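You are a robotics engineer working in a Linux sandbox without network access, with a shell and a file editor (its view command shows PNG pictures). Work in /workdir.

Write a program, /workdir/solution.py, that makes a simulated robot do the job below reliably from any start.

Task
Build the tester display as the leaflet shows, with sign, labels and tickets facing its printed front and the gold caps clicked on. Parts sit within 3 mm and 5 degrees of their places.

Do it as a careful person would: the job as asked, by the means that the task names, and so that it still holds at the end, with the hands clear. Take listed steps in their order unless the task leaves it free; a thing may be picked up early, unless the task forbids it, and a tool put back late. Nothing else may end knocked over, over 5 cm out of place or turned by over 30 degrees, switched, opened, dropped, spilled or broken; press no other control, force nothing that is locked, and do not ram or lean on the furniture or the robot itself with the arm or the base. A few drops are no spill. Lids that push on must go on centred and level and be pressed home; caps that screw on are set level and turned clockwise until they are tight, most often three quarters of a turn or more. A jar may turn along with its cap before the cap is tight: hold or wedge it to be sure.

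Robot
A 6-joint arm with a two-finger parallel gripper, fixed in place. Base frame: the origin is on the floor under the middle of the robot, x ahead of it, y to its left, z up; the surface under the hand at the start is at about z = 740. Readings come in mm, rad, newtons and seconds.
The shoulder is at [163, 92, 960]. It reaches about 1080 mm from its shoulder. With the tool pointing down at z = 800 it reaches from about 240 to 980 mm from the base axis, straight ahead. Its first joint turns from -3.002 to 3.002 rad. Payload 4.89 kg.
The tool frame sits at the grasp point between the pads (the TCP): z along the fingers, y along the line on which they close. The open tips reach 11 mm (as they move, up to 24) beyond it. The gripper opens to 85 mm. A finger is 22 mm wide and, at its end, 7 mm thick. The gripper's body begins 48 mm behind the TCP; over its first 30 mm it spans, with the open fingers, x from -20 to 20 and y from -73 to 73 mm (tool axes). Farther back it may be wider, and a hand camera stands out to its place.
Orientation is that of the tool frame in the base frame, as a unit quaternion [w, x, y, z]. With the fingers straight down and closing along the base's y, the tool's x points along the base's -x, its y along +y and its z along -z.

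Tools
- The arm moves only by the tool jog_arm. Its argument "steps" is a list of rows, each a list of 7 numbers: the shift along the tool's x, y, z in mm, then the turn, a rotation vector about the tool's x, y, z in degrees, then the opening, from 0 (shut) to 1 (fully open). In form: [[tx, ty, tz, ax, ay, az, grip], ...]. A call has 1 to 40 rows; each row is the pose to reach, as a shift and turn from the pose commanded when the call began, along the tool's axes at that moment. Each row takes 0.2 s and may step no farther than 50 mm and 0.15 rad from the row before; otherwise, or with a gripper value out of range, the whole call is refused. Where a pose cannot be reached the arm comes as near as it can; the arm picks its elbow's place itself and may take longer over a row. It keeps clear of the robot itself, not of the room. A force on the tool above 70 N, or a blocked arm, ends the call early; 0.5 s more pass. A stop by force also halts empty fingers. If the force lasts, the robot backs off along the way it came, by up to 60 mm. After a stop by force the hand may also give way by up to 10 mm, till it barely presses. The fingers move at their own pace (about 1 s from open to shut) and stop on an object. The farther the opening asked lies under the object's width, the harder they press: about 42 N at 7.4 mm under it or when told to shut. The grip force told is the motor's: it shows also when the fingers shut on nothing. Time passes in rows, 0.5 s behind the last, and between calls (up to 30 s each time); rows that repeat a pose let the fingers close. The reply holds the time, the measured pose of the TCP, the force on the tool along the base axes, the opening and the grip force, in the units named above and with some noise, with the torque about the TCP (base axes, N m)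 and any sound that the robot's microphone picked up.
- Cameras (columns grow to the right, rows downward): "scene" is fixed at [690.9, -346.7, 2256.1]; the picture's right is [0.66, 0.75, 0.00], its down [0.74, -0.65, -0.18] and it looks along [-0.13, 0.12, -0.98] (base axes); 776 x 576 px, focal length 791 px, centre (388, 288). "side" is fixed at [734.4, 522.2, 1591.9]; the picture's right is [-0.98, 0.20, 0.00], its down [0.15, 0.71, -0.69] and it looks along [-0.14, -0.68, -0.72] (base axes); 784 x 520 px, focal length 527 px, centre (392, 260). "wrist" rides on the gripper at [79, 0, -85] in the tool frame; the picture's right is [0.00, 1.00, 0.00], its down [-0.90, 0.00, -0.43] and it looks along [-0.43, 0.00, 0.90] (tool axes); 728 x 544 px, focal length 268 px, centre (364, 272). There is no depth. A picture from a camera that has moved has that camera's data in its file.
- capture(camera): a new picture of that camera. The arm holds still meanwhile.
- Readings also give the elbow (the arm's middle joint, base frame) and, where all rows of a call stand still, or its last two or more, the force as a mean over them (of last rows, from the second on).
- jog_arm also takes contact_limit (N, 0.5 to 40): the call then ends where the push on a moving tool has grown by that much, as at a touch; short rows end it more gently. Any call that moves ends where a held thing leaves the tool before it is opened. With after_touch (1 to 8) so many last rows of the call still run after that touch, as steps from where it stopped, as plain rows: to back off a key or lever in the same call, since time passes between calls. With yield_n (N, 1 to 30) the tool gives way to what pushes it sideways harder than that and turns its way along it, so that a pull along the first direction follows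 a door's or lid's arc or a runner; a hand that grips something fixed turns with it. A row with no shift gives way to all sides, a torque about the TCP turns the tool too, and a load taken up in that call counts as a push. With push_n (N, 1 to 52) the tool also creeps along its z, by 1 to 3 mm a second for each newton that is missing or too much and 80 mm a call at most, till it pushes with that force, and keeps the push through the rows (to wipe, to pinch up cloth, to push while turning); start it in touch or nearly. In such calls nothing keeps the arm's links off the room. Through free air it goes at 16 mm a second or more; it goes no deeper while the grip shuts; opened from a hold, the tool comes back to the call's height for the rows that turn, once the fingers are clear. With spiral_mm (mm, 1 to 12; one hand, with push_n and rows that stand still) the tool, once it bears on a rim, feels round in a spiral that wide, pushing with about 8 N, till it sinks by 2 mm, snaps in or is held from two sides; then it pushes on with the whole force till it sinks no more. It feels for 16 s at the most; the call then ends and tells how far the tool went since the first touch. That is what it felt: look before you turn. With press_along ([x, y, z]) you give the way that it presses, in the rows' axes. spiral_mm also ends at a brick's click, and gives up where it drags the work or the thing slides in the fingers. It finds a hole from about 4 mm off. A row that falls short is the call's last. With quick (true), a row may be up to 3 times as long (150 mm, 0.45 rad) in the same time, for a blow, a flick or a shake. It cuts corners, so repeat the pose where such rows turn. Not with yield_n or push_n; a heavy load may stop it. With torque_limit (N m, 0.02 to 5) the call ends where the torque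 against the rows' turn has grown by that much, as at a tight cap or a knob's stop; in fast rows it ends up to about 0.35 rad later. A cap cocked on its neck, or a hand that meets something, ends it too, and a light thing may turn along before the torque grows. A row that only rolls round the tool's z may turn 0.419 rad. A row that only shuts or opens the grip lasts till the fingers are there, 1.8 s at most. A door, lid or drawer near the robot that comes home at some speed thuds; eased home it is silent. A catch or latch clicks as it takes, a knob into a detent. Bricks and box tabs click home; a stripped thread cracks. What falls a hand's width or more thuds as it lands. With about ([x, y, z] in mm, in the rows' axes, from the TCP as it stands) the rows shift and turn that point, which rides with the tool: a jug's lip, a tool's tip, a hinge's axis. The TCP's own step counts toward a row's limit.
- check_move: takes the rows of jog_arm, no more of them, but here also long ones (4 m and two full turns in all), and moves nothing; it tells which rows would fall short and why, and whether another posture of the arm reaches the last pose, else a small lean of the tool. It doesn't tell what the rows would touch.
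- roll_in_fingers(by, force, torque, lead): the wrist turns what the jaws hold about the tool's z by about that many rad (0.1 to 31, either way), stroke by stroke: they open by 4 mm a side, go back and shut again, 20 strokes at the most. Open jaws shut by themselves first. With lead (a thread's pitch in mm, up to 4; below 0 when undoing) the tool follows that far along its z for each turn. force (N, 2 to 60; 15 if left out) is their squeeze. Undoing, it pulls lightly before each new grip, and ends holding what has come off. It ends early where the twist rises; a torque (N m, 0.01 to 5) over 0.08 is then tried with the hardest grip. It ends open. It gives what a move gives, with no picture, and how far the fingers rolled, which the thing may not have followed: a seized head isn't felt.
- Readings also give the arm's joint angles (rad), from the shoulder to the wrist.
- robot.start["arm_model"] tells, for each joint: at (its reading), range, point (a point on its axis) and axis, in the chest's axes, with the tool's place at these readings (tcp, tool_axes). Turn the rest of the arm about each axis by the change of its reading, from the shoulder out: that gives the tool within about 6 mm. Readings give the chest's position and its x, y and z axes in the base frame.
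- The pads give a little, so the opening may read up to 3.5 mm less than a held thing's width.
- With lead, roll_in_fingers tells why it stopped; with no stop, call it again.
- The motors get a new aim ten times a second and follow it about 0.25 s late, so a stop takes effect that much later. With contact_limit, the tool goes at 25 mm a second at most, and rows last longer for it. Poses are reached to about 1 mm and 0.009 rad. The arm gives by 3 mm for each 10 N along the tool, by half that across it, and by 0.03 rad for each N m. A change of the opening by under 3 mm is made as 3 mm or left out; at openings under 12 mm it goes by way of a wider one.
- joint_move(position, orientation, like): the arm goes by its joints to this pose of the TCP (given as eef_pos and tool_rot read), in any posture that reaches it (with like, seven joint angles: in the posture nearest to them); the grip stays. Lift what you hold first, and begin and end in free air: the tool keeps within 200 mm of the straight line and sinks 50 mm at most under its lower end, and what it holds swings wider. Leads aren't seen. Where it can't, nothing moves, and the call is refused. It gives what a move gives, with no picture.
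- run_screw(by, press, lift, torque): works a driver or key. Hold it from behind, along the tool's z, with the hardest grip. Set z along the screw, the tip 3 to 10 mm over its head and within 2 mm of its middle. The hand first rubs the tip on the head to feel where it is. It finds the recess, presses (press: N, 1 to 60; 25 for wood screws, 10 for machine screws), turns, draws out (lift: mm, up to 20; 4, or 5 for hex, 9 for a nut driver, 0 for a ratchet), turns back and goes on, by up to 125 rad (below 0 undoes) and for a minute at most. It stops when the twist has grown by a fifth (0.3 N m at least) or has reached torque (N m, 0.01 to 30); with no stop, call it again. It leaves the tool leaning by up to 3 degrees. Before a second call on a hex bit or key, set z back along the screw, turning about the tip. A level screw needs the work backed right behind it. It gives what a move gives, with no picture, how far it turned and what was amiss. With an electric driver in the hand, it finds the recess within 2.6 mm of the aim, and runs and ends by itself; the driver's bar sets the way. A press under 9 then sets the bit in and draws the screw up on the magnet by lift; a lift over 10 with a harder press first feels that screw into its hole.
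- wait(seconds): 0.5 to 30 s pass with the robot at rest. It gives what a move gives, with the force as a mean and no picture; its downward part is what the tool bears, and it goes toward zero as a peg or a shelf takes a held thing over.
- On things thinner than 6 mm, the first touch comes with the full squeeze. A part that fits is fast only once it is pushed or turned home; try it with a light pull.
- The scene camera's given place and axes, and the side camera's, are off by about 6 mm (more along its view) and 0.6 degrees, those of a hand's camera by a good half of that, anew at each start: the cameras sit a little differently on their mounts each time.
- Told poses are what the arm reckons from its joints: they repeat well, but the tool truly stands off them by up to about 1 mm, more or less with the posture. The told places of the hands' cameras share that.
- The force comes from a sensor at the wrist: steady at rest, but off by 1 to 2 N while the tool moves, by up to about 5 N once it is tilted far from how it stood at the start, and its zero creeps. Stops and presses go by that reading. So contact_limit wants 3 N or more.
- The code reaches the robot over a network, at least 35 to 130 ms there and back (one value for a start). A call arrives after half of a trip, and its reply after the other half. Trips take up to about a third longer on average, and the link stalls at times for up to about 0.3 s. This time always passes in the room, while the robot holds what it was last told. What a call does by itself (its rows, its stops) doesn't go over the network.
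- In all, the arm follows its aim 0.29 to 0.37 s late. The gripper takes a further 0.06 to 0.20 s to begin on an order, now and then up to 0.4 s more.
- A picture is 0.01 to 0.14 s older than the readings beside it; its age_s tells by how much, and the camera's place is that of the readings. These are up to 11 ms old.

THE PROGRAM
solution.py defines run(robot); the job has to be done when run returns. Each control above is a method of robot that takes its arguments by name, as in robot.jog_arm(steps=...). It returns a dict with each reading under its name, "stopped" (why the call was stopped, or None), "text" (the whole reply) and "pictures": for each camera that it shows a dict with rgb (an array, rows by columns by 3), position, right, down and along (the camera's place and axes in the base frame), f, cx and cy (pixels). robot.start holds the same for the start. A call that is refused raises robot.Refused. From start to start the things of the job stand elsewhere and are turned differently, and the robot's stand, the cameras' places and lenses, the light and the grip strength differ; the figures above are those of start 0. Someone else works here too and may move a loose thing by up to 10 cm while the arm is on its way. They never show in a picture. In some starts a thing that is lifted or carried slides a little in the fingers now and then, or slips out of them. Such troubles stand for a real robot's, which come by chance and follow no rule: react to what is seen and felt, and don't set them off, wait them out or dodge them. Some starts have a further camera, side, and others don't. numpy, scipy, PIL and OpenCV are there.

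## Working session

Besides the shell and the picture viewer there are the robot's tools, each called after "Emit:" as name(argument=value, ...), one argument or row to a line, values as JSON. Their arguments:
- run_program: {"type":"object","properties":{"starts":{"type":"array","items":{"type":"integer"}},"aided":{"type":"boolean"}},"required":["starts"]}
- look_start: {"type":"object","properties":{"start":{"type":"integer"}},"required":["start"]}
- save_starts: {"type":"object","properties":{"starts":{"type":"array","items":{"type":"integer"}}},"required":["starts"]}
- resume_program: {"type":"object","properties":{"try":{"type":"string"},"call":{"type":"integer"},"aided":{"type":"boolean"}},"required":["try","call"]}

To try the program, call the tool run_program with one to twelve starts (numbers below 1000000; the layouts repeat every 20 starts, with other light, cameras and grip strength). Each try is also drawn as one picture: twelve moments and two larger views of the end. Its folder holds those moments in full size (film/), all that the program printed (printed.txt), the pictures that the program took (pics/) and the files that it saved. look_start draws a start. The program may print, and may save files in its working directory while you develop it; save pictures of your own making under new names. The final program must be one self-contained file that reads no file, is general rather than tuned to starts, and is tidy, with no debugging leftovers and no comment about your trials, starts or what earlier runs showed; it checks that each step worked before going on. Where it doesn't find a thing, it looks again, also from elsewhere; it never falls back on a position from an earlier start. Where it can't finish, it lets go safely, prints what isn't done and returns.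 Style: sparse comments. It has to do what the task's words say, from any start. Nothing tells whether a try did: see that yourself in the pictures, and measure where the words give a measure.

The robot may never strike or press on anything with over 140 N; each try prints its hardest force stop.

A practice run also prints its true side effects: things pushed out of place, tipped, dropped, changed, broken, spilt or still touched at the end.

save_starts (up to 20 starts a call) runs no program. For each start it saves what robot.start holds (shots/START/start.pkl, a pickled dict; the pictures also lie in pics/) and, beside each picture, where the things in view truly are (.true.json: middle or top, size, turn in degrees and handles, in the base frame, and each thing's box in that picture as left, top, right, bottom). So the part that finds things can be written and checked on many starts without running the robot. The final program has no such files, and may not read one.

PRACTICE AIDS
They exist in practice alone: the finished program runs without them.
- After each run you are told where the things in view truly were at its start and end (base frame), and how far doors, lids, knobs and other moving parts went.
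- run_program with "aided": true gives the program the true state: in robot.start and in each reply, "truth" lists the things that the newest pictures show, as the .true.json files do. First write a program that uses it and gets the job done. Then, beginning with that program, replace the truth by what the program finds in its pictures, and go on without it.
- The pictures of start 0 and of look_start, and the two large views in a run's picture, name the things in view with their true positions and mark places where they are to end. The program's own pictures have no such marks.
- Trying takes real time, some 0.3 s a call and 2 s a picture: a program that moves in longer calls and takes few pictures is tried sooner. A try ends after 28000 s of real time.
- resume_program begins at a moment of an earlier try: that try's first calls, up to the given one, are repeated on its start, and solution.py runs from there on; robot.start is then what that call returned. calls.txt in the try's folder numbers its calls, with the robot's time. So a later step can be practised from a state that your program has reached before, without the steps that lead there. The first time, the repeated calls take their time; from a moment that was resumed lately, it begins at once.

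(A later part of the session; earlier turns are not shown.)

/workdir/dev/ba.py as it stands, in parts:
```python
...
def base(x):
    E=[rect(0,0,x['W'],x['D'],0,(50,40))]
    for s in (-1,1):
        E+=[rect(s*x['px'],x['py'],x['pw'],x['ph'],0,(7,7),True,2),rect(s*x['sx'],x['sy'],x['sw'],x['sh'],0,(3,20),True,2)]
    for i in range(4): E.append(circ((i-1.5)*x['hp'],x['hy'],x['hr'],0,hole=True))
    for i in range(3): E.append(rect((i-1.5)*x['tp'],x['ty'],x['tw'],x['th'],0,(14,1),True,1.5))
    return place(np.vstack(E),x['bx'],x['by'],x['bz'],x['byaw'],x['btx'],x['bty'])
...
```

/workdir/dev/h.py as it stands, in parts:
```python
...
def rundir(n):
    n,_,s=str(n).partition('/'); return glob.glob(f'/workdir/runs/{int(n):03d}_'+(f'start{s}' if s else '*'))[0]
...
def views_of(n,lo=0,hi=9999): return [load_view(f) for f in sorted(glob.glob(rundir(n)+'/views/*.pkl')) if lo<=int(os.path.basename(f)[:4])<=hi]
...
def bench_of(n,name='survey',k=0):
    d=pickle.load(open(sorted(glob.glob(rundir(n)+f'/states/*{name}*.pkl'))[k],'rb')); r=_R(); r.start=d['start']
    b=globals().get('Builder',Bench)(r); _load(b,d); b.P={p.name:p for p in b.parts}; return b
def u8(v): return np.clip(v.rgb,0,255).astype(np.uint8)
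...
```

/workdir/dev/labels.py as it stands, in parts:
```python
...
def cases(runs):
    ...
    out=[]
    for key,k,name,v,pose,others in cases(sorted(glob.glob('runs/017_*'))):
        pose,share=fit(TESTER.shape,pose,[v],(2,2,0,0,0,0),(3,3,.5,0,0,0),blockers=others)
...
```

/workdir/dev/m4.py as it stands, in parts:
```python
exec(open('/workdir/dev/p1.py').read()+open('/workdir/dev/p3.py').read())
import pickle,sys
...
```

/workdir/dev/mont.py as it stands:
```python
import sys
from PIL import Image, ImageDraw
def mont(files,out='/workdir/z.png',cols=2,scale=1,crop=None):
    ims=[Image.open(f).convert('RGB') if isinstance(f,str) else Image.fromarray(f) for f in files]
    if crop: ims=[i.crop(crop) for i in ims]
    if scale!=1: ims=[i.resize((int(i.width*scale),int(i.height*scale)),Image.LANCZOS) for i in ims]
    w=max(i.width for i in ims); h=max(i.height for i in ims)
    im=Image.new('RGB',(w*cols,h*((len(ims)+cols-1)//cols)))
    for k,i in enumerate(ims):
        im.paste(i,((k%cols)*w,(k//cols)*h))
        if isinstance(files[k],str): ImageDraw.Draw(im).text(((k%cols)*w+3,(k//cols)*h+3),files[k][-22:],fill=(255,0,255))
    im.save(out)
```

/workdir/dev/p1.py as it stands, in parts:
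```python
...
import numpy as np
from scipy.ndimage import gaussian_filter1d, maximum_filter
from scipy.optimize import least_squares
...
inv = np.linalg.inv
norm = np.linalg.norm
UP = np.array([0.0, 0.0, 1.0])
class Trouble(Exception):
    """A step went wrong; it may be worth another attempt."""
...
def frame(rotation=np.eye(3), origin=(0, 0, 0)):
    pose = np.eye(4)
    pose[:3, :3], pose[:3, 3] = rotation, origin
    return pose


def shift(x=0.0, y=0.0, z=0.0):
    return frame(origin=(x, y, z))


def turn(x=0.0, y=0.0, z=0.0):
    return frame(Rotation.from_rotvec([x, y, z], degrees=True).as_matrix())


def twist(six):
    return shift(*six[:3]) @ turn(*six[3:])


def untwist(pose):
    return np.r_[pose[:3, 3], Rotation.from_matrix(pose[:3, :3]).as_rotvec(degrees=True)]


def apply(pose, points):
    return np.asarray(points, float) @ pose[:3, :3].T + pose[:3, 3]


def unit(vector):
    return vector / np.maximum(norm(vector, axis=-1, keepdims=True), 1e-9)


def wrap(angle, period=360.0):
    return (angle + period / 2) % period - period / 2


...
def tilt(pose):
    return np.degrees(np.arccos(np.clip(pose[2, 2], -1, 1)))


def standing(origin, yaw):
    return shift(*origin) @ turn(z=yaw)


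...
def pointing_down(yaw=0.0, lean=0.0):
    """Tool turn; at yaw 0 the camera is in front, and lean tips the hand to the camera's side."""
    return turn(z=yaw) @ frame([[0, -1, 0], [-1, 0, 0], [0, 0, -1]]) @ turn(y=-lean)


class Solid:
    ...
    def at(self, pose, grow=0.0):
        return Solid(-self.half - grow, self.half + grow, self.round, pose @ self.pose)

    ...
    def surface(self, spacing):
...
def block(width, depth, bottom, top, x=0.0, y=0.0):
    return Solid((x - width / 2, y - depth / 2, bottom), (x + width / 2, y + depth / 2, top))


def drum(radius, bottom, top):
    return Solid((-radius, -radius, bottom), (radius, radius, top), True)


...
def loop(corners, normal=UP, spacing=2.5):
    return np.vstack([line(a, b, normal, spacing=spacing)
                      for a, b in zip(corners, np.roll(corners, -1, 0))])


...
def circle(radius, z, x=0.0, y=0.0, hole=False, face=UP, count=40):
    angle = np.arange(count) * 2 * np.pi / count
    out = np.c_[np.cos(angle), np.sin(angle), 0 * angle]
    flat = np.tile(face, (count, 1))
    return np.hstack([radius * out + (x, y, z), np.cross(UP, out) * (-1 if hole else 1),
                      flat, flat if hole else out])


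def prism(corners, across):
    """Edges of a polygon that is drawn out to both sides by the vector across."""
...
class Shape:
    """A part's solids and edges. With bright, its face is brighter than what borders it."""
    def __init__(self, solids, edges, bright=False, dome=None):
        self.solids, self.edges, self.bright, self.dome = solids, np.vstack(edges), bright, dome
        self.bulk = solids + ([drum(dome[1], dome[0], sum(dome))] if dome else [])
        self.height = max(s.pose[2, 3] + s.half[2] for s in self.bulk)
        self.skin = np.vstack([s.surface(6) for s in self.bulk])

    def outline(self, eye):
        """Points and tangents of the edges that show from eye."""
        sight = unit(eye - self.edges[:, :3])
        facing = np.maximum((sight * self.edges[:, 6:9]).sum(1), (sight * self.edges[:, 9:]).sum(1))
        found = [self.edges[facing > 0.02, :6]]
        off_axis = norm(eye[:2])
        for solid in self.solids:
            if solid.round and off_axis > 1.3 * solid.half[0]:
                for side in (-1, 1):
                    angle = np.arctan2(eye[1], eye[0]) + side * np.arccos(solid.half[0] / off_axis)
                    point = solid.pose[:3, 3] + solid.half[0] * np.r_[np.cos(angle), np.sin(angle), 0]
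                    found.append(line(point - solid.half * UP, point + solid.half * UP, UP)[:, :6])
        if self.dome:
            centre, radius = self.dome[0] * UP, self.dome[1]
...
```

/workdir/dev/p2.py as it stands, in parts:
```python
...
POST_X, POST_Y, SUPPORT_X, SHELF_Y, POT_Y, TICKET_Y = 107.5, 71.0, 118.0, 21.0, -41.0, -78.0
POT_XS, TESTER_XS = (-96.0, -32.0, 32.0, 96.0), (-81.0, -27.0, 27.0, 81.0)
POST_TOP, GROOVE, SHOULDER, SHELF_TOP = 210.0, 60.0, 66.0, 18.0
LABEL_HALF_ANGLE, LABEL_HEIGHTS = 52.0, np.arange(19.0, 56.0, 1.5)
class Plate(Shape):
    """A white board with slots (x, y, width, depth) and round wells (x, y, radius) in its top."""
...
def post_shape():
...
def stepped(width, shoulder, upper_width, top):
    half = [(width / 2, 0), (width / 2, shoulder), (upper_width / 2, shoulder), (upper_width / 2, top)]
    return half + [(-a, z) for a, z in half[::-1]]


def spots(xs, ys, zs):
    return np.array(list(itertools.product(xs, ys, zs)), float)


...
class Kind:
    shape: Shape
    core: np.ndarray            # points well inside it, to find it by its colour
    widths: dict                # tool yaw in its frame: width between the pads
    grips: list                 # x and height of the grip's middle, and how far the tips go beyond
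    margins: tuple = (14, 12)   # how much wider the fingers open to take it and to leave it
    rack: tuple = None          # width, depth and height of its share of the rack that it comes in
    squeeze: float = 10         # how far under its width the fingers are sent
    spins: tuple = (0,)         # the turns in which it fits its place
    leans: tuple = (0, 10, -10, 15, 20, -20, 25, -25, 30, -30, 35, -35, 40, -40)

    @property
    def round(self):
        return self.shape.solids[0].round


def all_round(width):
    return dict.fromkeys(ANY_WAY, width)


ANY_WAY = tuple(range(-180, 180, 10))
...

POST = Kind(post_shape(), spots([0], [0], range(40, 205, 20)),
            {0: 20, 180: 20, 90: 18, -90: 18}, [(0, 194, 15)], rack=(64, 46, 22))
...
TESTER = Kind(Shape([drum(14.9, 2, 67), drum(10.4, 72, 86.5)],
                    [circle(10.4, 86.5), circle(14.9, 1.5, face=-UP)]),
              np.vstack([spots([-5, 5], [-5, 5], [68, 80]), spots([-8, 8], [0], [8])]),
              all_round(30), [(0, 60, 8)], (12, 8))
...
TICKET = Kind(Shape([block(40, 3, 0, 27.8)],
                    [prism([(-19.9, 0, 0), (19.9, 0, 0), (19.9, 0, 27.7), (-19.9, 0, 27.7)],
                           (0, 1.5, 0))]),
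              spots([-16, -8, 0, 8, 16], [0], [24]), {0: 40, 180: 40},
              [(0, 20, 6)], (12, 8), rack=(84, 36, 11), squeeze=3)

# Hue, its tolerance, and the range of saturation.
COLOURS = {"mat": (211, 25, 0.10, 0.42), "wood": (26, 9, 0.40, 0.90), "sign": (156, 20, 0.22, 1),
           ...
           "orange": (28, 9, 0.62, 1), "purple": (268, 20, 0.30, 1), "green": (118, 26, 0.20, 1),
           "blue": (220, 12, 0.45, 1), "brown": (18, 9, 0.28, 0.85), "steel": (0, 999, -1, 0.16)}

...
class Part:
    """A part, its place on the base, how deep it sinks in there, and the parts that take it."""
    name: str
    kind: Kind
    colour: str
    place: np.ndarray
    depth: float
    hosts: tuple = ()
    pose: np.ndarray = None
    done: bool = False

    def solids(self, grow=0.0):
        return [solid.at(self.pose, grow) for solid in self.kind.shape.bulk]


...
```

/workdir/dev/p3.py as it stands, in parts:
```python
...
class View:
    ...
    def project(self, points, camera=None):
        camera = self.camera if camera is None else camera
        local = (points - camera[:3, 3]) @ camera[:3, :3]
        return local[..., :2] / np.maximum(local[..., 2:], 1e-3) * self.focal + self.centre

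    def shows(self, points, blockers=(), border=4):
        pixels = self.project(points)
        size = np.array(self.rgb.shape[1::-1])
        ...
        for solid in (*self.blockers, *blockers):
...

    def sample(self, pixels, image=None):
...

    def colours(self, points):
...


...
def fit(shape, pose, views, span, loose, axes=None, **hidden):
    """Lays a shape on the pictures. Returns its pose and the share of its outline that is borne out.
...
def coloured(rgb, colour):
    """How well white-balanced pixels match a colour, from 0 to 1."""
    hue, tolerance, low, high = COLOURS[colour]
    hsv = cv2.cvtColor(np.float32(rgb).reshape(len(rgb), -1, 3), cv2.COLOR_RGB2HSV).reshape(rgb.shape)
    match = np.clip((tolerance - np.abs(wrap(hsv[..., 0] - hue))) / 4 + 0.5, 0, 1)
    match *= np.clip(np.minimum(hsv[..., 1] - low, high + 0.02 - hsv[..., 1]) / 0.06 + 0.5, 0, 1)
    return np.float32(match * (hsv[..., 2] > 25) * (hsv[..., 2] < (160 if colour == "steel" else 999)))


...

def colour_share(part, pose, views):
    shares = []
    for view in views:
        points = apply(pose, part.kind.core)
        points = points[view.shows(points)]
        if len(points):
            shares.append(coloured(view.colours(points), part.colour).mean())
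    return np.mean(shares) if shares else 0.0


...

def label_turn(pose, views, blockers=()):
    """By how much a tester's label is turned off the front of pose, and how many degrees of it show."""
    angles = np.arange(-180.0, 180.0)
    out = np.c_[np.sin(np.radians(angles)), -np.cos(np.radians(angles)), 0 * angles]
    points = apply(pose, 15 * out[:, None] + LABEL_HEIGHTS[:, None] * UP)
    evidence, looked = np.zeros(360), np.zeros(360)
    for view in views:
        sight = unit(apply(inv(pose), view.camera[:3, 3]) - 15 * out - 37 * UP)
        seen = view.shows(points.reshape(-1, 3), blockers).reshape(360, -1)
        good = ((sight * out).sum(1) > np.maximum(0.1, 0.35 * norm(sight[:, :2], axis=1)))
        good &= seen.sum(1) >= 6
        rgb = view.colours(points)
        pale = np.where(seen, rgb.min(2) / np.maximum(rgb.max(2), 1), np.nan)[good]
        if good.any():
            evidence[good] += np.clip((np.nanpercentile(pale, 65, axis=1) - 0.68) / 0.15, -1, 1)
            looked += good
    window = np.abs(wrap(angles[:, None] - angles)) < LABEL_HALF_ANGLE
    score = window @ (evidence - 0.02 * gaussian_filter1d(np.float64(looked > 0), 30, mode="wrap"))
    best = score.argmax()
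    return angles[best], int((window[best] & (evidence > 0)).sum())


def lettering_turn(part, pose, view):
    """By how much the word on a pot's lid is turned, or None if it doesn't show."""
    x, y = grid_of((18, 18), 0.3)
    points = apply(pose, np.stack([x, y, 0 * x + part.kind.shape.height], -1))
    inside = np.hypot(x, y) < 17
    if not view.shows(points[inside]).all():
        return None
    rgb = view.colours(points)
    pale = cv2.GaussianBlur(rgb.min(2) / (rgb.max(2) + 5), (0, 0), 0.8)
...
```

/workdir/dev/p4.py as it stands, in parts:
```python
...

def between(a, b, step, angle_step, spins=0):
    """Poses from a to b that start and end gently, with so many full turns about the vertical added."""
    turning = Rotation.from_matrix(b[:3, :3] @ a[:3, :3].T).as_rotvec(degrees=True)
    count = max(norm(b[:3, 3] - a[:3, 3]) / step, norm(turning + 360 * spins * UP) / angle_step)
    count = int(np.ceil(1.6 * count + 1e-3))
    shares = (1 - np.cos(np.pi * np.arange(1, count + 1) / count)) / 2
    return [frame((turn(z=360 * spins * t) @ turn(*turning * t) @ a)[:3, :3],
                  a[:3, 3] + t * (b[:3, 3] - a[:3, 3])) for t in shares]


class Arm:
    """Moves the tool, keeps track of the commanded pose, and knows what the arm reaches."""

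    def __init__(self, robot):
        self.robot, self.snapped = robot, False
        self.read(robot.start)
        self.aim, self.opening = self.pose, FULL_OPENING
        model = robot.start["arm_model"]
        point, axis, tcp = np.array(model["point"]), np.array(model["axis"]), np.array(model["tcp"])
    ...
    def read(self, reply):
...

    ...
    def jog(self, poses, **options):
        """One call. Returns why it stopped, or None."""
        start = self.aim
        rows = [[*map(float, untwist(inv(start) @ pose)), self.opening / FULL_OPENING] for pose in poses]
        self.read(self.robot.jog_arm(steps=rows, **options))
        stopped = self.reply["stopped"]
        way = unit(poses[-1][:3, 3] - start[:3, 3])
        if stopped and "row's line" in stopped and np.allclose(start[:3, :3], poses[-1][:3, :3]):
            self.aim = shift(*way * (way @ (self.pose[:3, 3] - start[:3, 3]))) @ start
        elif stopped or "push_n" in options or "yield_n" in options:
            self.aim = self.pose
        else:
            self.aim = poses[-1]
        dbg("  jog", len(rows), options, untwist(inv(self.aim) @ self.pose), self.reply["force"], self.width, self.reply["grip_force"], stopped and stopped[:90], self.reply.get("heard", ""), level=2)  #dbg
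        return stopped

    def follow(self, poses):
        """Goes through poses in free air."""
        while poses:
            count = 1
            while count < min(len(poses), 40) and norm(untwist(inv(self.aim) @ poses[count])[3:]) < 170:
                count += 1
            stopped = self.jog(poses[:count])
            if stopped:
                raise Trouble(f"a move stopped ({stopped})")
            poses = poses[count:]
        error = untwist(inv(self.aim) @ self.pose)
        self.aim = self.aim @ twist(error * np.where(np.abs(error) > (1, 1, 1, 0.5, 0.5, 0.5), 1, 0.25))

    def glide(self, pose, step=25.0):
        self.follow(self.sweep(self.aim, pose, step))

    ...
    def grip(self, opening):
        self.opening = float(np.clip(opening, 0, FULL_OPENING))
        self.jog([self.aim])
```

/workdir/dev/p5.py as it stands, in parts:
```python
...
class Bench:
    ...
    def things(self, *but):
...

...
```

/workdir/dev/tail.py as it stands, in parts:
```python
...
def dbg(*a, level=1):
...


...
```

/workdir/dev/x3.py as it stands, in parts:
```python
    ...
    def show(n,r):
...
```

```bash
cd /workdir; cat > /tmp/a.py <<'E'
__name__='x'
exec(open('dev/labels.py').read())
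ims=[]; good=0
for key,k,name,v,pose,others in cases(sorted(glob.glob('runs/017_*'))):
    pose,share=fit(TESTER.shape,pose,[v],(2,2,0,0,0,0),(3,3,.5,0,0,0),blockers=others)
    if share<.6: continue
    eye=apply(inv(pose),v.camera[:3,3])-(0,0,37)
    az=np.degrees(np.arctan2(eye[0],-eye[1])); el=np.degrees(np.arctan2(eye[2],norm(eye[:2])))
    a,seen=label_turn(pose,[v],others)
    if abs(az)<30 and (abs(a)>=4 or good<3):
        good+=abs(a)<4
        ang=np.arange(-100,100,.7); o=np.c_[np.sin(np.radians(ang)),-np.cos(np.radians(ang)),0*ang]
        pts=apply(pose,15*o[None]+np.arange(70,5,-.4)[:,None,None]*UP)
        im=np.clip(v.colours(pts),0,255).astype(np.uint8).copy()
        for e in (-52,52): im[::6,int((e+100)/.7)]=(255,0,0)
        cv2.putText(im,f'{key} {k} az{az:.0f} el{el:.0f} a{a:.0f}',(2,12),0,.45,(255,255,0)); ims.append(im)
mont(ims[:16],'/tmp/o.png',cols=4)
E
python3 /tmp/a.py
```

```text
(no output)
```

View /tmp/o.png

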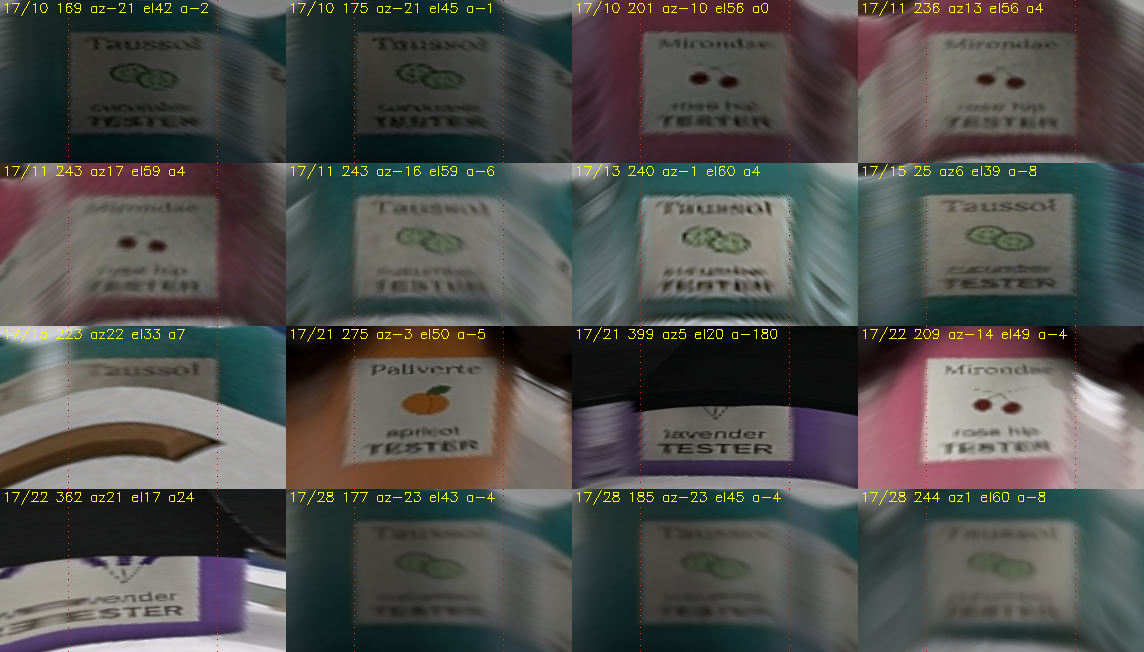

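```bash
cd /workdir; python3 - <<'E'
import re
s=open('dev/p3.py').read()
a=s.index('def label_turn'); b=s.index('def lettering_turn')
s=s[:a]+'''def label_turn(pose, views, blockers=()):
    """By how much a tester's label is turned off the front of pose, or None if it doesn't show."""
    angles = np.arange(-180.0, 180.0)
    out = np.c_[np.sin(np.radians(angles)), -np.cos(np.radians(angles)), 0 * angles]
    points = apply(pose, 15 * out[:, None] + LABEL_HEIGHTS[:, None] * UP)
    evidence, looked, rise = np.zeros((3, 360))
    for view in views:
        sight = apply(inv(pose), view.camera[:3, 3]) - 15 * out - 37 * UP
        square = (unit(sight) * out).sum(1)
        seen = view.shows(points.reshape(-1, 3), blockers).reshape(360, -1)
        good = (square > np.maximum(0.1, 0.35 * norm(unit(sight)[:, :2], axis=1))) & (seen.sum(1) >= 6)
        if good.any():
            rgb = view.colours(points)
            pale = rgb.min(2) / np.maximum(rgb.max(2), 1)
            level = np.nanpercentile(np.where(seen, pale, np.nan)[good], 65, axis=1)
            evidence[good] += np.clip((level - 0.68) / 0.15, -1, 1)
            looked += good
            slope = gaussian_filter1d(pale, 1.5, axis=0, order=1, mode="wrap")
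            rise += good * (slope * seen).mean(1) * square / norm(sight, axis=1)
    window = np.abs(wrap(angles[:, None] - angles)) < LABEL_HALF_ANGLE
    rough = np.argmax(window @ (evidence - 0.02 * gaussian_filter1d(np.float64(looked > 0), 30, mode="wrap")))
    if (window[rough] & (evidence > 0)).sum() < 15:
        return None
    near = angles[rough] + np.arange(-14, 14.1, 0.25)
    left, right = (np.interp(near + s * LABEL_HALF_ANGLE, angles, rise, period=360) for s in (-1, 1))
    return wrap(near[gaussian_filter1d(left - right, 6).argmax()])


'''+s[b:]
open('dev/p3.py','w').write(s)
s=open('dev/labels.py').read()
s=s.replace("a,seen=label_turn(pose,[v],others)\n","a=label_turn(pose,[v],others); seen=0\n        if a is None: continue\n")
open('dev/labels.py','w').write(s)
E
python3 dev/labels.py 2>&1 | tail -20
```

```text
(20, 45) (0, 15) 2 signed -0.375 abs50/90/max [0.62 0.93 1.  ] dist 263.0
(20, 45) (15, 30) 7 signed 0.75 abs50/90/max [0.75 1.7  2.  ] dist 217.0
(20, 45) (30, 60) 34 signed -0.25 abs50/90/max [ 0.75 13.57 38.5 ] dist 256.0
(20, 45) (60, 100) 76 signed -0.5 abs50/90/max [1.   1.75 3.25] dist 271.0
(45, 55) (0, 15) 12 signed 0.75 abs50/90/max [1.25 2.25 5.25] dist 147.0
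(45, 55) (15, 30) 19 signed 0.25 abs50/90/max [0.5  2.55 3.  ] dist 152.0
(45, 55) (30, 60) 51 signed -0.5 abs50/90/max [0.75 1.25 2.  ] dist 197.0
(45, 55) (60, 100) 5 signed -0.5 abs50/90/max [0.5  0.75 0.75] dist 218.0
(55, 65) (0, 15) 25 signed 0.0 abs50/90/max [0.25 0.9  2.  ] dist 183.0
(55, 65) (15, 30) 32 signed -0.5 abs50/90/max [0.5  1.   2.25] dist 185.0
(55, 65) (30, 60) 14 signed -0.375 abs50/90/max [0.5  0.93 2.  ] dist 184.0
(65, 80) (0, 15) 1 signed -1.0 abs50/90/max [1. 1. 1.] dist 173.0
(65, 80) (30, 60) 1 signed -0.75 abs50/90/max [0.75 0.75 0.75] dist 269.0
```

```bash
cd /workdir; cat > /tmp/a.py <<'E'
exec(open('dev/h.py').read())
b=bench_of('17/13','before_left_post'); vs=views_of('17/13')
st=sorted(glob.glob(rundir('17/13')+'/states/*'))
ims=[]
def crop(v,p,r):
    c=v.project(p[None])[0]; s=r*v.focal/((p-v.camera[:3,3])@v.camera[:3,2])
    M=np.array([[100/s,0,100-c[0]*100/s],[0,100/s,100-c[1]*100/s]])
    return cv2.warpAffine(u8(v),M,(200,200),flags=cv2.INTER_CUBIC)
for name,end in (('green ticket','green_ticket'),('blue pot','blue_pot'),('right cap','right_cap'),('steel cup','steel_cup')):
    k=int(os.path.basename([f for f in st if 'before_'+end in f][0])[:4])+6
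    p=b.P[name]; c=apply(p.pose,(0,0,p.kind.shape.height/2))
    c2=[v for v in vs if v.n<k and v.shows(c[None],b.things(p)).all()]
    back=sorted(c2,key=lambda v:-unit(apply(inv(p.pose),v.camera[:3,3]))[1])[:3]
    near=sorted(c2,key=lambda v:norm(v.camera[:3,3]-c))[:3]
    ims+=[crop(v,c,32) for v in back+near]
mont(ims,'/tmp/o.png',cols=6)
E
python3 /tmp/a.py
```

```text
(no output)
```

View /tmp/o.png

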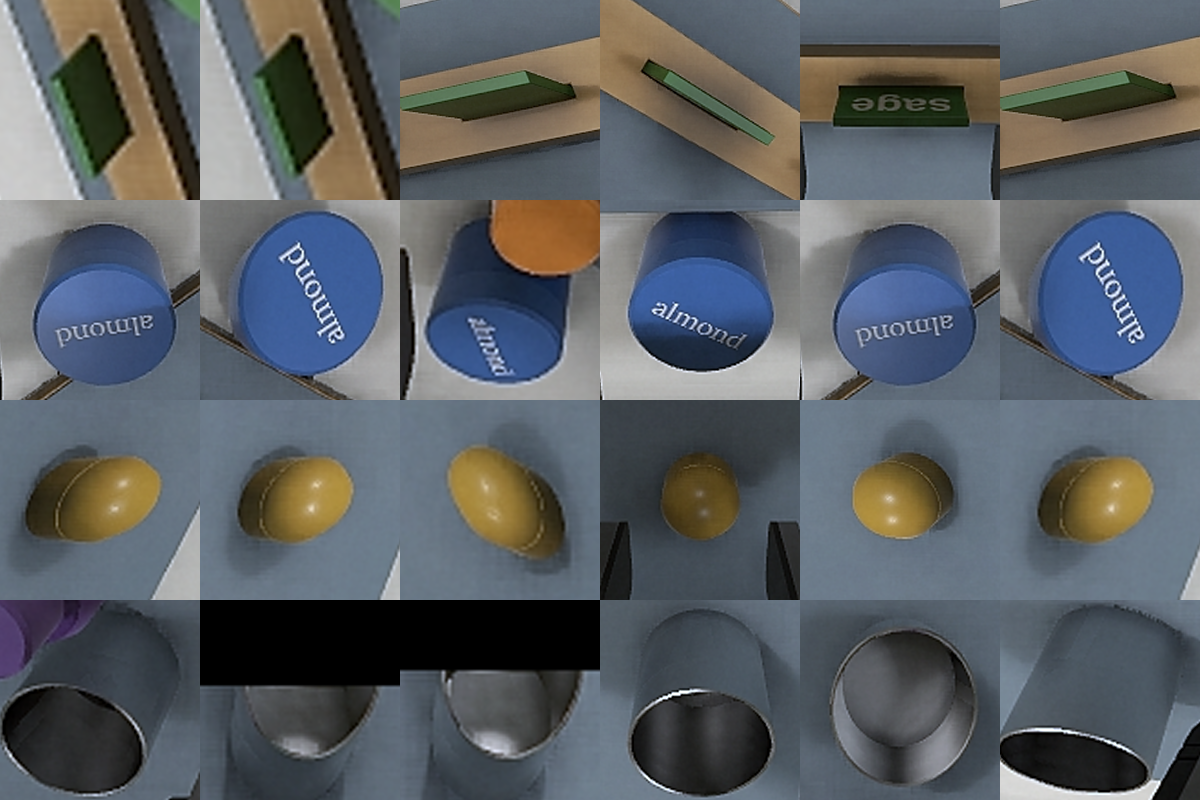

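```bash
cd /workdir; cat > /tmp/a.py <<'E'
exec(open('dev/h.py').read())
ims=[]
for run in ('17/13','17/28','17/10'):
  b=bench_of(run,'before_left_post'); vs=views_of(run)
  st=sorted(glob.glob(rundir(run)+'/states/*'))
  for name in ('green ticket','blue ticket','brown ticket'):
    k=int(os.path.basename([f for f in st if 'before_'+name.replace(' ','_') in f][0])[:4])
    p=b.P[name]; v=[v for v in vs if v.n>k][0]; v.camera=v.told@b.error
    for v,pose in ((v,p.pose),([v for v in vs if v.n>k][3],b.base@p.place)):
        pose,_=fit(TICKET.shape,pose,[v],(2,2,0,0,0,0),(3,3,.6,0,0,2))
        x,z=np.meshgrid(np.arange(-24,24,.25),np.arange(32,-4,-.25))
        im=np.clip(v.colours(apply(pose,np.stack([x,0*x-1.5,z],-1)))*1.4,0,255).astype(np.uint8).copy()
        im[72,::5]=(255,0,0); im[128,::5]=(255,0,0); im[16,::5]=(255,0,0); ims.append(im)
mont(ims,'/tmp/o.png',cols=6)
E
python3 /tmp/a.py
```

```text
(no output)
```

View /tmp/o.png

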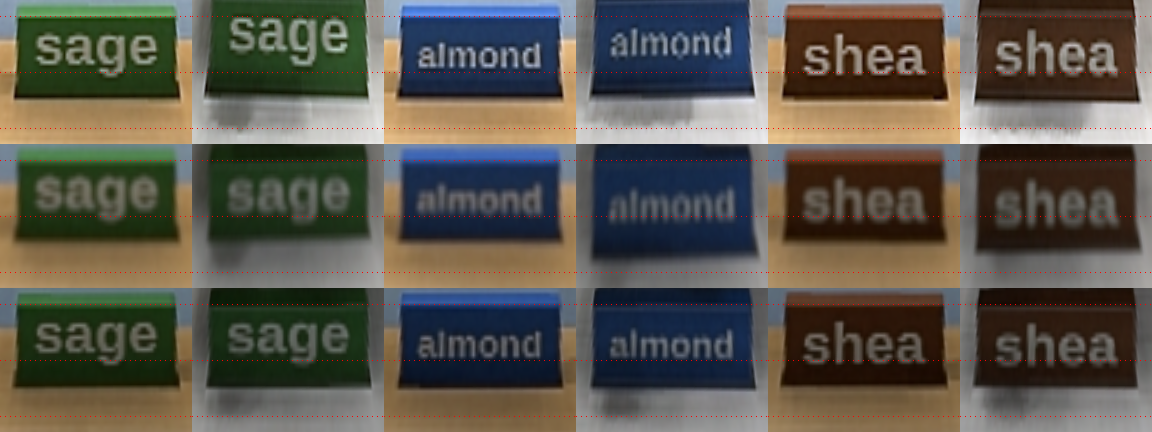

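```bash
cd /workdir; mkdir -p dev/old; cp dev/p*.py dev/old/; python3 - <<'E'
def sub(f, a, b, n=1):
    s=open(f).read(); assert s.count(a)>=1, (f,a); open(f,'w').write(s.replace(a,b) if n==0 else s.replace(a,b,n))
def cut(f, a, b, new):
    s=open(f).read(); i=s.index(a); j=s.index(b,i) if b else len(s); open(f,'w').write(s[:i]+new+s[j:])
f='dev/p1.py'
sub(f,'from scipy.ndimage import gaussian_filter1d, maximum_filter','from scipy.ndimage import gaussian_filter, gaussian_filter1d, label, maximum_filter')
sub(f,'''def standing(origin, yaw):''','''def slant(tool):
    """How far a tool pose, or each of many, is from pointing straight down."""
    return np.degrees(np.arccos(np.clip(-tool[..., 2, 2], -1, 1)))


def standing(origin, yaw):''')
sub(f,'''        self.skin = np.vstack([s.surface(6) for s in self.bulk])
''','''        self.skin = np.vstack([s.surface(6) for s in self.bulk])
        self.middle = self.height / 2 * UP
        self.radius = norm(self.skin - self.middle, axis=1).max()

    def distance(self, points):
        distances = [solid.distance(points) for solid in self.solids]
        if self.dome:
            distances.append(norm(points - self.dome[0] * UP, axis=1) - self.dome[1])
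        return np.min(distances, axis=0)

    def filling(self, count, rng):
        """Points that lie just under its surface."""
        points = rng.uniform(self.skin.min(0), self.skin.max(0), (40 * count, 3))
        return points[np.abs(self.distance(points) + 1.3) < 0.8][:count]
''')
f='dev/p2.py'
sub(f,'''    leans: tuple = (0, 10, -10, 15, 20, -20, 25, -25, 30, -30, 35, -35, 40, -40)
''','''    leans: tuple = (0, 10, -10, 15, 20, -20, 25, -25, 30, -30, 35, -35, 40, -40)
    pinches: tuple = ()         # heights and widths at which to take it when it has fallen
    twins: tuple = ((0, 0),)    # flips and turns after which only its marks tell the difference
''')
cut(f,'POST = Kind(','# Hue, its','''POST_WIDTHS = {0: 20, 180: 20, 90: 18, -90: 18}
POST = Kind(post_shape(), spots([0], [0], range(40, 205, 20)), POST_WIDTHS, [(0, 194, 15)],
            rack=(64, 46, 22), pinches=[(height, POST_WIDTHS) for height in (185, 160, 130)],
            twins=tuple(itertools.product((0, 180), (0, 180, 90, -90))))
SIGN = Kind(Shape([block(206, 3, 0, 58), block(184, 3, 58, 88)],
                  [prism([(a, 0, z) for a, z in stepped(205.6, 58, 183.6, 88)], (0, 1.5, 0)),
                   loop([(-90, -1.5, 2), (90, -1.5, 2), (90, -1.5, 86), (-90, -1.5, 86)],
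                        (0, -1, 0), None)]),
            spots([-84, -36, 0, 40, 84], [0], [20, 76]), {90: 3, -90: 3},
            [(x, 70, 15) for x in (0, 15, -15, 25, -25, 35, -35)], (18, 14), rack=(236, 36, 17),
            twins=((0, 0), (0, 180)))
CAP = Kind(Shape([drum(12.4, 0, 12)], [circle(12.4, 0, face=-UP)], dome=(10.9, 12.5)),
           spots([-6, 0, 6], [-6, 0, 6], [11]), all_round(24.8), [(0, 8, 6), (0, 9, 3.5), (0, 10, 2.5)],
           spins=ANY_WAY, leans=(0, 10, -10, 20, -20, 30, -30), pinches=[(10, all_round(24.8))])
SUPPORT = Kind(Shape([block(8, 58, 0, SHOULDER), block(8, 28, SHOULDER, 84)],
                     [prism([(0, a, z) for a, z in stepped(57.8, 65.6, 28, 83.6)], (4, 0, 0))]),
               spots([0], [-22, 0, 22], [25, 42, 60]), {0: 8, 180: 8}, [(0, 66, 15)],
               rack=(64, 82, 15), spins=(0, 180),
               pinches=[(55, {0: 8, 180: 8}), (76, {90: 28, -90: 28}), (45, {90: 58, -90: 58})])
SHELF = Kind(Plate((268.1, 56.2), 0, SHELF_TOP, [(s * SUPPORT_X, 0, 8.9, 28.9) for s in (-1, 1)],
                   [(x, 0, 15.9) for x in TESTER_XS]),
             None, {0: 31, 180: 31}, [(0, 14, 3.5)], (16, 12), spins=(0, 180), leans=(0, 6, 9))
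TESTER = Kind(Shape([drum(14.9, 2, 67), drum(10.4, 72, 86.5)],
                    [circle(10.4, 86.5), circle(14.9, 1.5, face=-UP)]),
              np.vstack([spots([-5, 5], [-5, 5], [68, 80]), spots([-8, 8], [0], [8])]),
              all_round(30), [(0, 60, 8)], (12, 8),
              pinches=[(54, all_round(30)), (32, all_round(30)), (80, all_round(20.8))])
POT = Kind(Shape([drum(20.6, 1, 24), drum(21.2, 24, 34.7), drum(20, 34.7, 36)],
                 [circle(20, 36), circle(21.2, 34.7), circle(20.3, 0.3, face=-UP)]),
           np.vstack([circle(16, 30, count=10)[:, :3], circle(16, 8, count=6)[:, :3]]),
           all_round(42), [(0, 28, 8)], (12, 8), squeeze=3, pinches=[(20, all_round(42))],
           twins=((0, 0), (180, 0)))
CUP = Kind(Shape([drum(20.9, 0, 45)],
                 [circle(20.9, 45), circle(19.6, 45, hole=True), circle(20.9, 0, face=-UP)]),
           np.vstack([circle(15, 45, count=10)[:, :3], circle(7, 45, count=4)[:, :3]]),
           all_round(41.8), [(0, 34, 10)], (12, 8), spins=ANY_WAY, pinches=[(24, all_round(41.8))],
           twins=((0, 0), (180, 0)))
TICKET = Kind(Shape([block(40, 3, 0, 27.8)],
                    [prism([(-19.9, 0, 0), (19.9, 0, 0), (19.9, 0, 27.7), (-19.9, 0, 27.7)],
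                           (0, 1.5, 0))]),
              spots([-16, -8, 0, 8, 16], [0], [24]), {0: 40, 180: 40}, [(0, 20, 6)], (12, 8),
              rack=(84, 36, 11), squeeze=3, pinches=[(23, {0: 40, 180: 40})],
              twins=tuple(itertools.product((0, 180), (0, 180))))

''')
sub(f,'''        return self.shape.solids[0].round
''','''        return self.shape.solids[0].round

    def twin(self, flip, spin):
        body = POST_TOP if self is POST else self.shape.height
        return shift(z=body / 2) @ turn(y=flip) @ turn(z=spin) @ shift(z=-body / 2)
''')
sub(f,'''"steel": (0, 999, -1, 0.16)}''','''"steel": (0, 999, -1, 0.16),
           "white": (0, 999, -1, 0.09)}''')
sub(f,'''    pose: np.ndarray = None
    done: bool = False

    def solids(self, grow=0.0):
        return [solid.at(self.pose, grow) for solid in self.kind.shape.bulk]
''','''    pose: np.ndarray = None     # None while it isn't known where it is
    home: np.ndarray = None     # where it stood in its rack
    done: bool = False
    clicked: bool = False

    @property
    def fallen(self):
        return tilt(self.pose) > 20

    def solids(self):
        return [solid.at(self.pose) for solid in self.kind.shape.bulk]
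''')
f='dev/p3.py'
cut(f,'def colour_share','def label_turn','''def colour_share(part, pose, views, blockers=()):
    """How much of a part's core shows its colour; 1 if none of that is in sight."""
    shares = []
    for view in views if part.kind.core is not None else ():
        points = apply(pose, part.kind.core)
        points = points[view.shows(points, blockers)]
        if len(points) > 2:
            shares.append(coloured(view.colours(points), part.colour).mean())
    return np.mean(shares) if shares else 1.0


def presence(colour, views, grid, things):
    """For each point of a grid the share of the views with it in sight that show the colour there."""
    hits = np.array([view.sample(view.project(grid), coloured(cv2.GaussianBlur(view.rgb, (0, 0), 0.7), colour))
                     for view in views])
    likely = hits.sum(0) > 1.5
    share = np.zeros(likely.shape, np.float32)
    if likely.any():
        points = grid[likely]
        seen = np.array([view.shows(points, things) for view in views])
        share[likely] = (hits[:, likely] * seen).sum(0) / (seen.sum(0) + 0.4)
    return share


def blobs(part, views, mat, things, near):
    """The places on the mat and around it where a part's colour shows, the likeliest first."""
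    steps = np.arange(-520.0, 520, 5), np.arange(-220.0, 260, 5), np.arange(-7.0, 130, 5)
    grid = apply(mat, np.stack(np.meshgrid(*steps, indexing="ij"), -1))
    share = presence(part.colour, views, grid, things)
    labels, _ = label(maximum_filter(share, 3) > 0.68)
    labels, weights, points = labels[share > 0.68], share[share > 0.68] ** 3, grid[share > 0.68]
    found = []
    for number in np.unique(labels):
        inside = labels == number
        middle = np.average(points[inside], axis=0, weights=weights[inside])
        size = min(weights[inside].sum() / part.kind.shape.radius, 1.5)
        found.append((size / (1 + norm((middle - near)[:2]) / 150), middle))
    dbg("blobs", [(worth, apply(inv(mat), middle).round()) for worth, middle in sorted(found, key=lambda blob: -blob[0])[:5]])  #dbg
    return [middle for _, middle in sorted(found, key=lambda blob: -blob[0])]


def likely_poses(part, views, around, things):
    """Unlike poses in which a part fills the space that shows its colour, the best first."""
    shape, rng = part.kind.shape, np.random.default_rng(0)
    half, chains, tries = 40, 300, 12
    cell = (shape.radius + 20) / half
    steps = np.arange(-half, half + 1) * cell
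    grid = np.stack(np.meshgrid(steps, steps, steps, indexing="ij"), -1)
    field = gaussian_filter(presence(part.colour, views, around + grid, things) ** 3, 1 / cell + 0.3)
    if field.max() < 0.1:
        return []
    filling = shape.filling(160, rng) - shape.middle
    turns = Rotation.random(chains, random_state=rng).as_matrix()
    places = grid.reshape(-1, 3)[rng.choice(field.size, chains, p=(field ** 2 / (field ** 2).sum()).ravel())]
    places = (places + places.mean(0)) / 2
    for size in np.geomspace(1, 0.03, 18):
        change = rng.normal(0, size, (chains, tries, 6)) * (np.arange(tries) > 0)[:, None]
        turned = Rotation.from_rotvec(0.45 * change[..., :3].reshape(-1, 3)).as_matrix()
        turned = turns[:, None] @ turned.reshape(chains, tries, 3, 3)
        placed = places[:, None] + 0.25 * shape.radius * change[..., 3:]
        index = np.int32((filling @ turned.swapaxes(2, 3) + placed[:, :, None]) / cell + half + 0.5)
        scores = field[tuple(np.moveaxis(np.clip(index, 0, 2 * half), -1, 0))].mean(2)
        best = np.arange(chains), scores.argmax(1)
        turns, places, scores = turned[best], placed[best], scores[best]
    poses = []
    for i in np.argsort(-scores):
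        pose = frame(turns[i], around + places[i]) @ shift(*-shape.middle)
        points = apply(pose, filling + shape.middle)
        if scores[i] > 0.6 * scores.max() and len(poses) < 8 and all(
                shape.distance(apply(inv(other), points)).max() > 2 for other in poses):
            poses.append(pose)
            dbg("  likely", scores[i], tilt(pose), level=2)  #dbg
    return poses


def marks(part, pose, views, blockers=()):
    """Above zero if a part's groove or print shows where the pose has it, below if it doesn't."""
    if part.kind is POST:
        points, normal = spots([10], (-6, 0, 6), POST_TOP - np.arange(10, GROOVE - 8, 3)), (1, 0, 0)
    elif part.kind is POT:
        points, normal = spots(np.linspace(-10, 10, 30), np.linspace(-10, 10, 30), [36]), UP
    elif part.kind is TICKET:
        points, normal = spots(np.linspace(-14, 14, 50), [-1.5], np.linspace(16, 21, 8)), (0, -1, 0)
    elif part.kind is SIGN:
        points, normal = spots(np.linspace(-70, 70, 70), [-1.5], np.linspace(25, 70, 22)), (0, -1, 0)
    else:
        return 0.0
    points, found = apply(pose, points), []
    for view in views:
        sight = view.camera[:3, 3] - points.mean(0)
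        square = unit(sight) @ pose[:3, :3] @ normal
        if square > 0.3 and view.shows(points, blockers).all():
            rgb = view.colours(points)
            if part.kind is POST:
                one, middle, other = rgb.reshape(3, -1).mean(1)
                contrast = np.log((one + other + 2) / (2 * middle + 2))
            else:
                contrast = np.ptp(np.percentile(rgb.min(1) / (rgb.max(1) + 5), [25, 95]))
            found.append((square / norm(sight), contrast))
    return max(found)[1] - 0.13 if found else 0.0


''')
sub(f,'''off the front of pose, or None if it doesn't show."""''','''off the front of pose."""''')
sub(f,'''    if (window[rough] & (evidence > 0)).sum() < 15:
        return None
''','''    if (window[rough] & (evidence > 0)).sum() < 15:
        return angles[rough] if evidence[np.abs(angles) < 35].sum() < -15 else 0.0
''')
sub(f,'''    return np.float32(match * (hsv[..., 2] > 25) * (hsv[..., 2] < (160 if colour == "steel" else 999)))''','''    darkest, brightest = {"steel": (25, 160), "white": (90, 999)}.get(colour, (25, 999))
    return np.float32(match * (hsv[..., 2] > darkest) * (hsv[..., 2] < brightest))''')
f='dev/p4.py'
cut(f,'def between(','class Arm','''def yaw_and_swing(tool):
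    """A tool's turn about the vertical, and its lean as a rotation vector after that turn."""
    down = tool[:3, :3] @ pointing_down()[:3, :3].T
    _, _, z, w = Rotation.from_matrix(down).as_quat()
    yaw = np.degrees(2 * np.arctan2(z, w))
    return yaw, untwist(turn(z=-yaw) @ frame(down))[3:]


def between(a, b, step, angle_step, spins=0):
    """Tool poses from a to b that start and end gently, with so many full turns added to the yaw."""
    (yaw, swing), (last_yaw, last_swing) = yaw_and_swing(a), yaw_and_swing(b)
    turning, leaning, way = wrap(last_yaw - yaw) + 360 * spins, last_swing - swing, b[:3, 3] - a[:3, 3]
    count = int(np.ceil(1.6 * max(norm(way) / step, (abs(turning) + norm(leaning)) / angle_step) + 1e-3))
    return [standing(a[:3, 3] + t * way, yaw + t * turning) @ turn(*swing + t * leaning) @ pointing_down()
            for t in (1 - np.cos(np.pi * np.arange(1, count + 1) / count)) / 2]


def way_out(tool):
    """Upward, but not against either finger."""
    return unit(UP - tool[:3, 1] * tool[2, 1])


''')
sub(f,'''        self.read(self.robot.jog_arm(steps=rows, **options))
''','''        try:
            self.read(self.robot.jog_arm(steps=rows, **options))
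        except self.robot.Refused as refusal:
            raise Trouble(f"a move was refused ({refusal})") from refusal
''')
sub(f,'''        self.aim = self.aim @ twist(error * np.where(np.abs(error) > (1, 1, 1, 0.5, 0.5, 0.5), 1, 0.25))
''','''        self.aim = self.aim @ twist(error * np.where(np.abs(error) > (1, 1, 1, 0.5, 0.5, 0.5), 1, 0.25))
        if norm(error[:3]) > 12 or norm(error[3:]) > 6:
            raise Trouble("a move fell short")
''')
sub(f,'''        self.jog([self.aim])
''','''        self.jog([self.aim])

    def holds(self):
        self.jog([self.aim] * 4)
        return self.width > 1.2 and self.reply["grip_force"] > 2.5
''')
E
grep -h "jog" runs/017_*/dbg.txt | grep "{}" | python3 -c "
import sys,re,numpy as np
o=[]
for l in sys.stdin:
    v=[float(x) for x in re.search(r'\{\} \[(.*?)\]',l).group(1).split()]; o.append((np.linalg.norm(v[:3]),np.linalg.norm(v[3:])))
o=np.array(o); print(len(o),np.sort(o[:,0])[-12:].round(1),np.sort(o[:,1])[-8:].round(1))"; grep -h "gripped" -B1 runs/017_start13/dbg.txt | grep jog | tail -8 | cut -c1-140
```

```text
2860 [12.  12.1 12.3 12.5 12.6 12.7 12.7 13.6 13.9 13.9 14.  14. ] [0.8 0.8 0.8 0.8 0.9 0.9 0.9 0.9]
2 #291 t=519 c=55   jog 1 {} [-0.44  0.74 -0.05 -0.05 -0.04  0.01] [-0.60 0.40 0.20] 41.10 8.10 None 
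2 #312 t=560 c=59   jog 1 {} [-0.38 -0.2  -0.47  0.13  0.05  0.17] [0.10 0.30 0.90] 40.70 8.50 None 
2 #326 t=585 c=61   jog 1 {} [-0.09 -0.08 -0.52 -0.06 -0.    0.12] [1.80 1.50 0.20] 41.10 6.90 None 
2 #345 t=611 c=62   jog 1 {} [-0.3  -0.09 -0.03  0.37  0.03  0.15] [1.10 1.30 3.10] 41.10 10.10 None 
2 #367 t=640 c=64   jog 1 {} [-0.08  0.22 -0.36 -0.14 -0.21 -0.16] [1.10 1.40 0.30] 40.70 44.40 None 
2 #391 t=667 c=64   jog 1 {} [ 0.39 -0.14 -0.11  0.05  0.04  0.19] [0.00 0.80 0.60] 40.00 17.40 None 
2 #421 t=704 c=65   jog 1 {} [-0.05  0.13  0.29 -0.14 -0.04  0.08] [0.30 0.50 0.90] 40.00 17.20 None 
2 #439 t=729 c=65   jog 1 {} [ 0.16 -0.29  0.22  0.26  0.17 -0.01] [0.00 0.40 0.70] 40.00 18.30 None 
```

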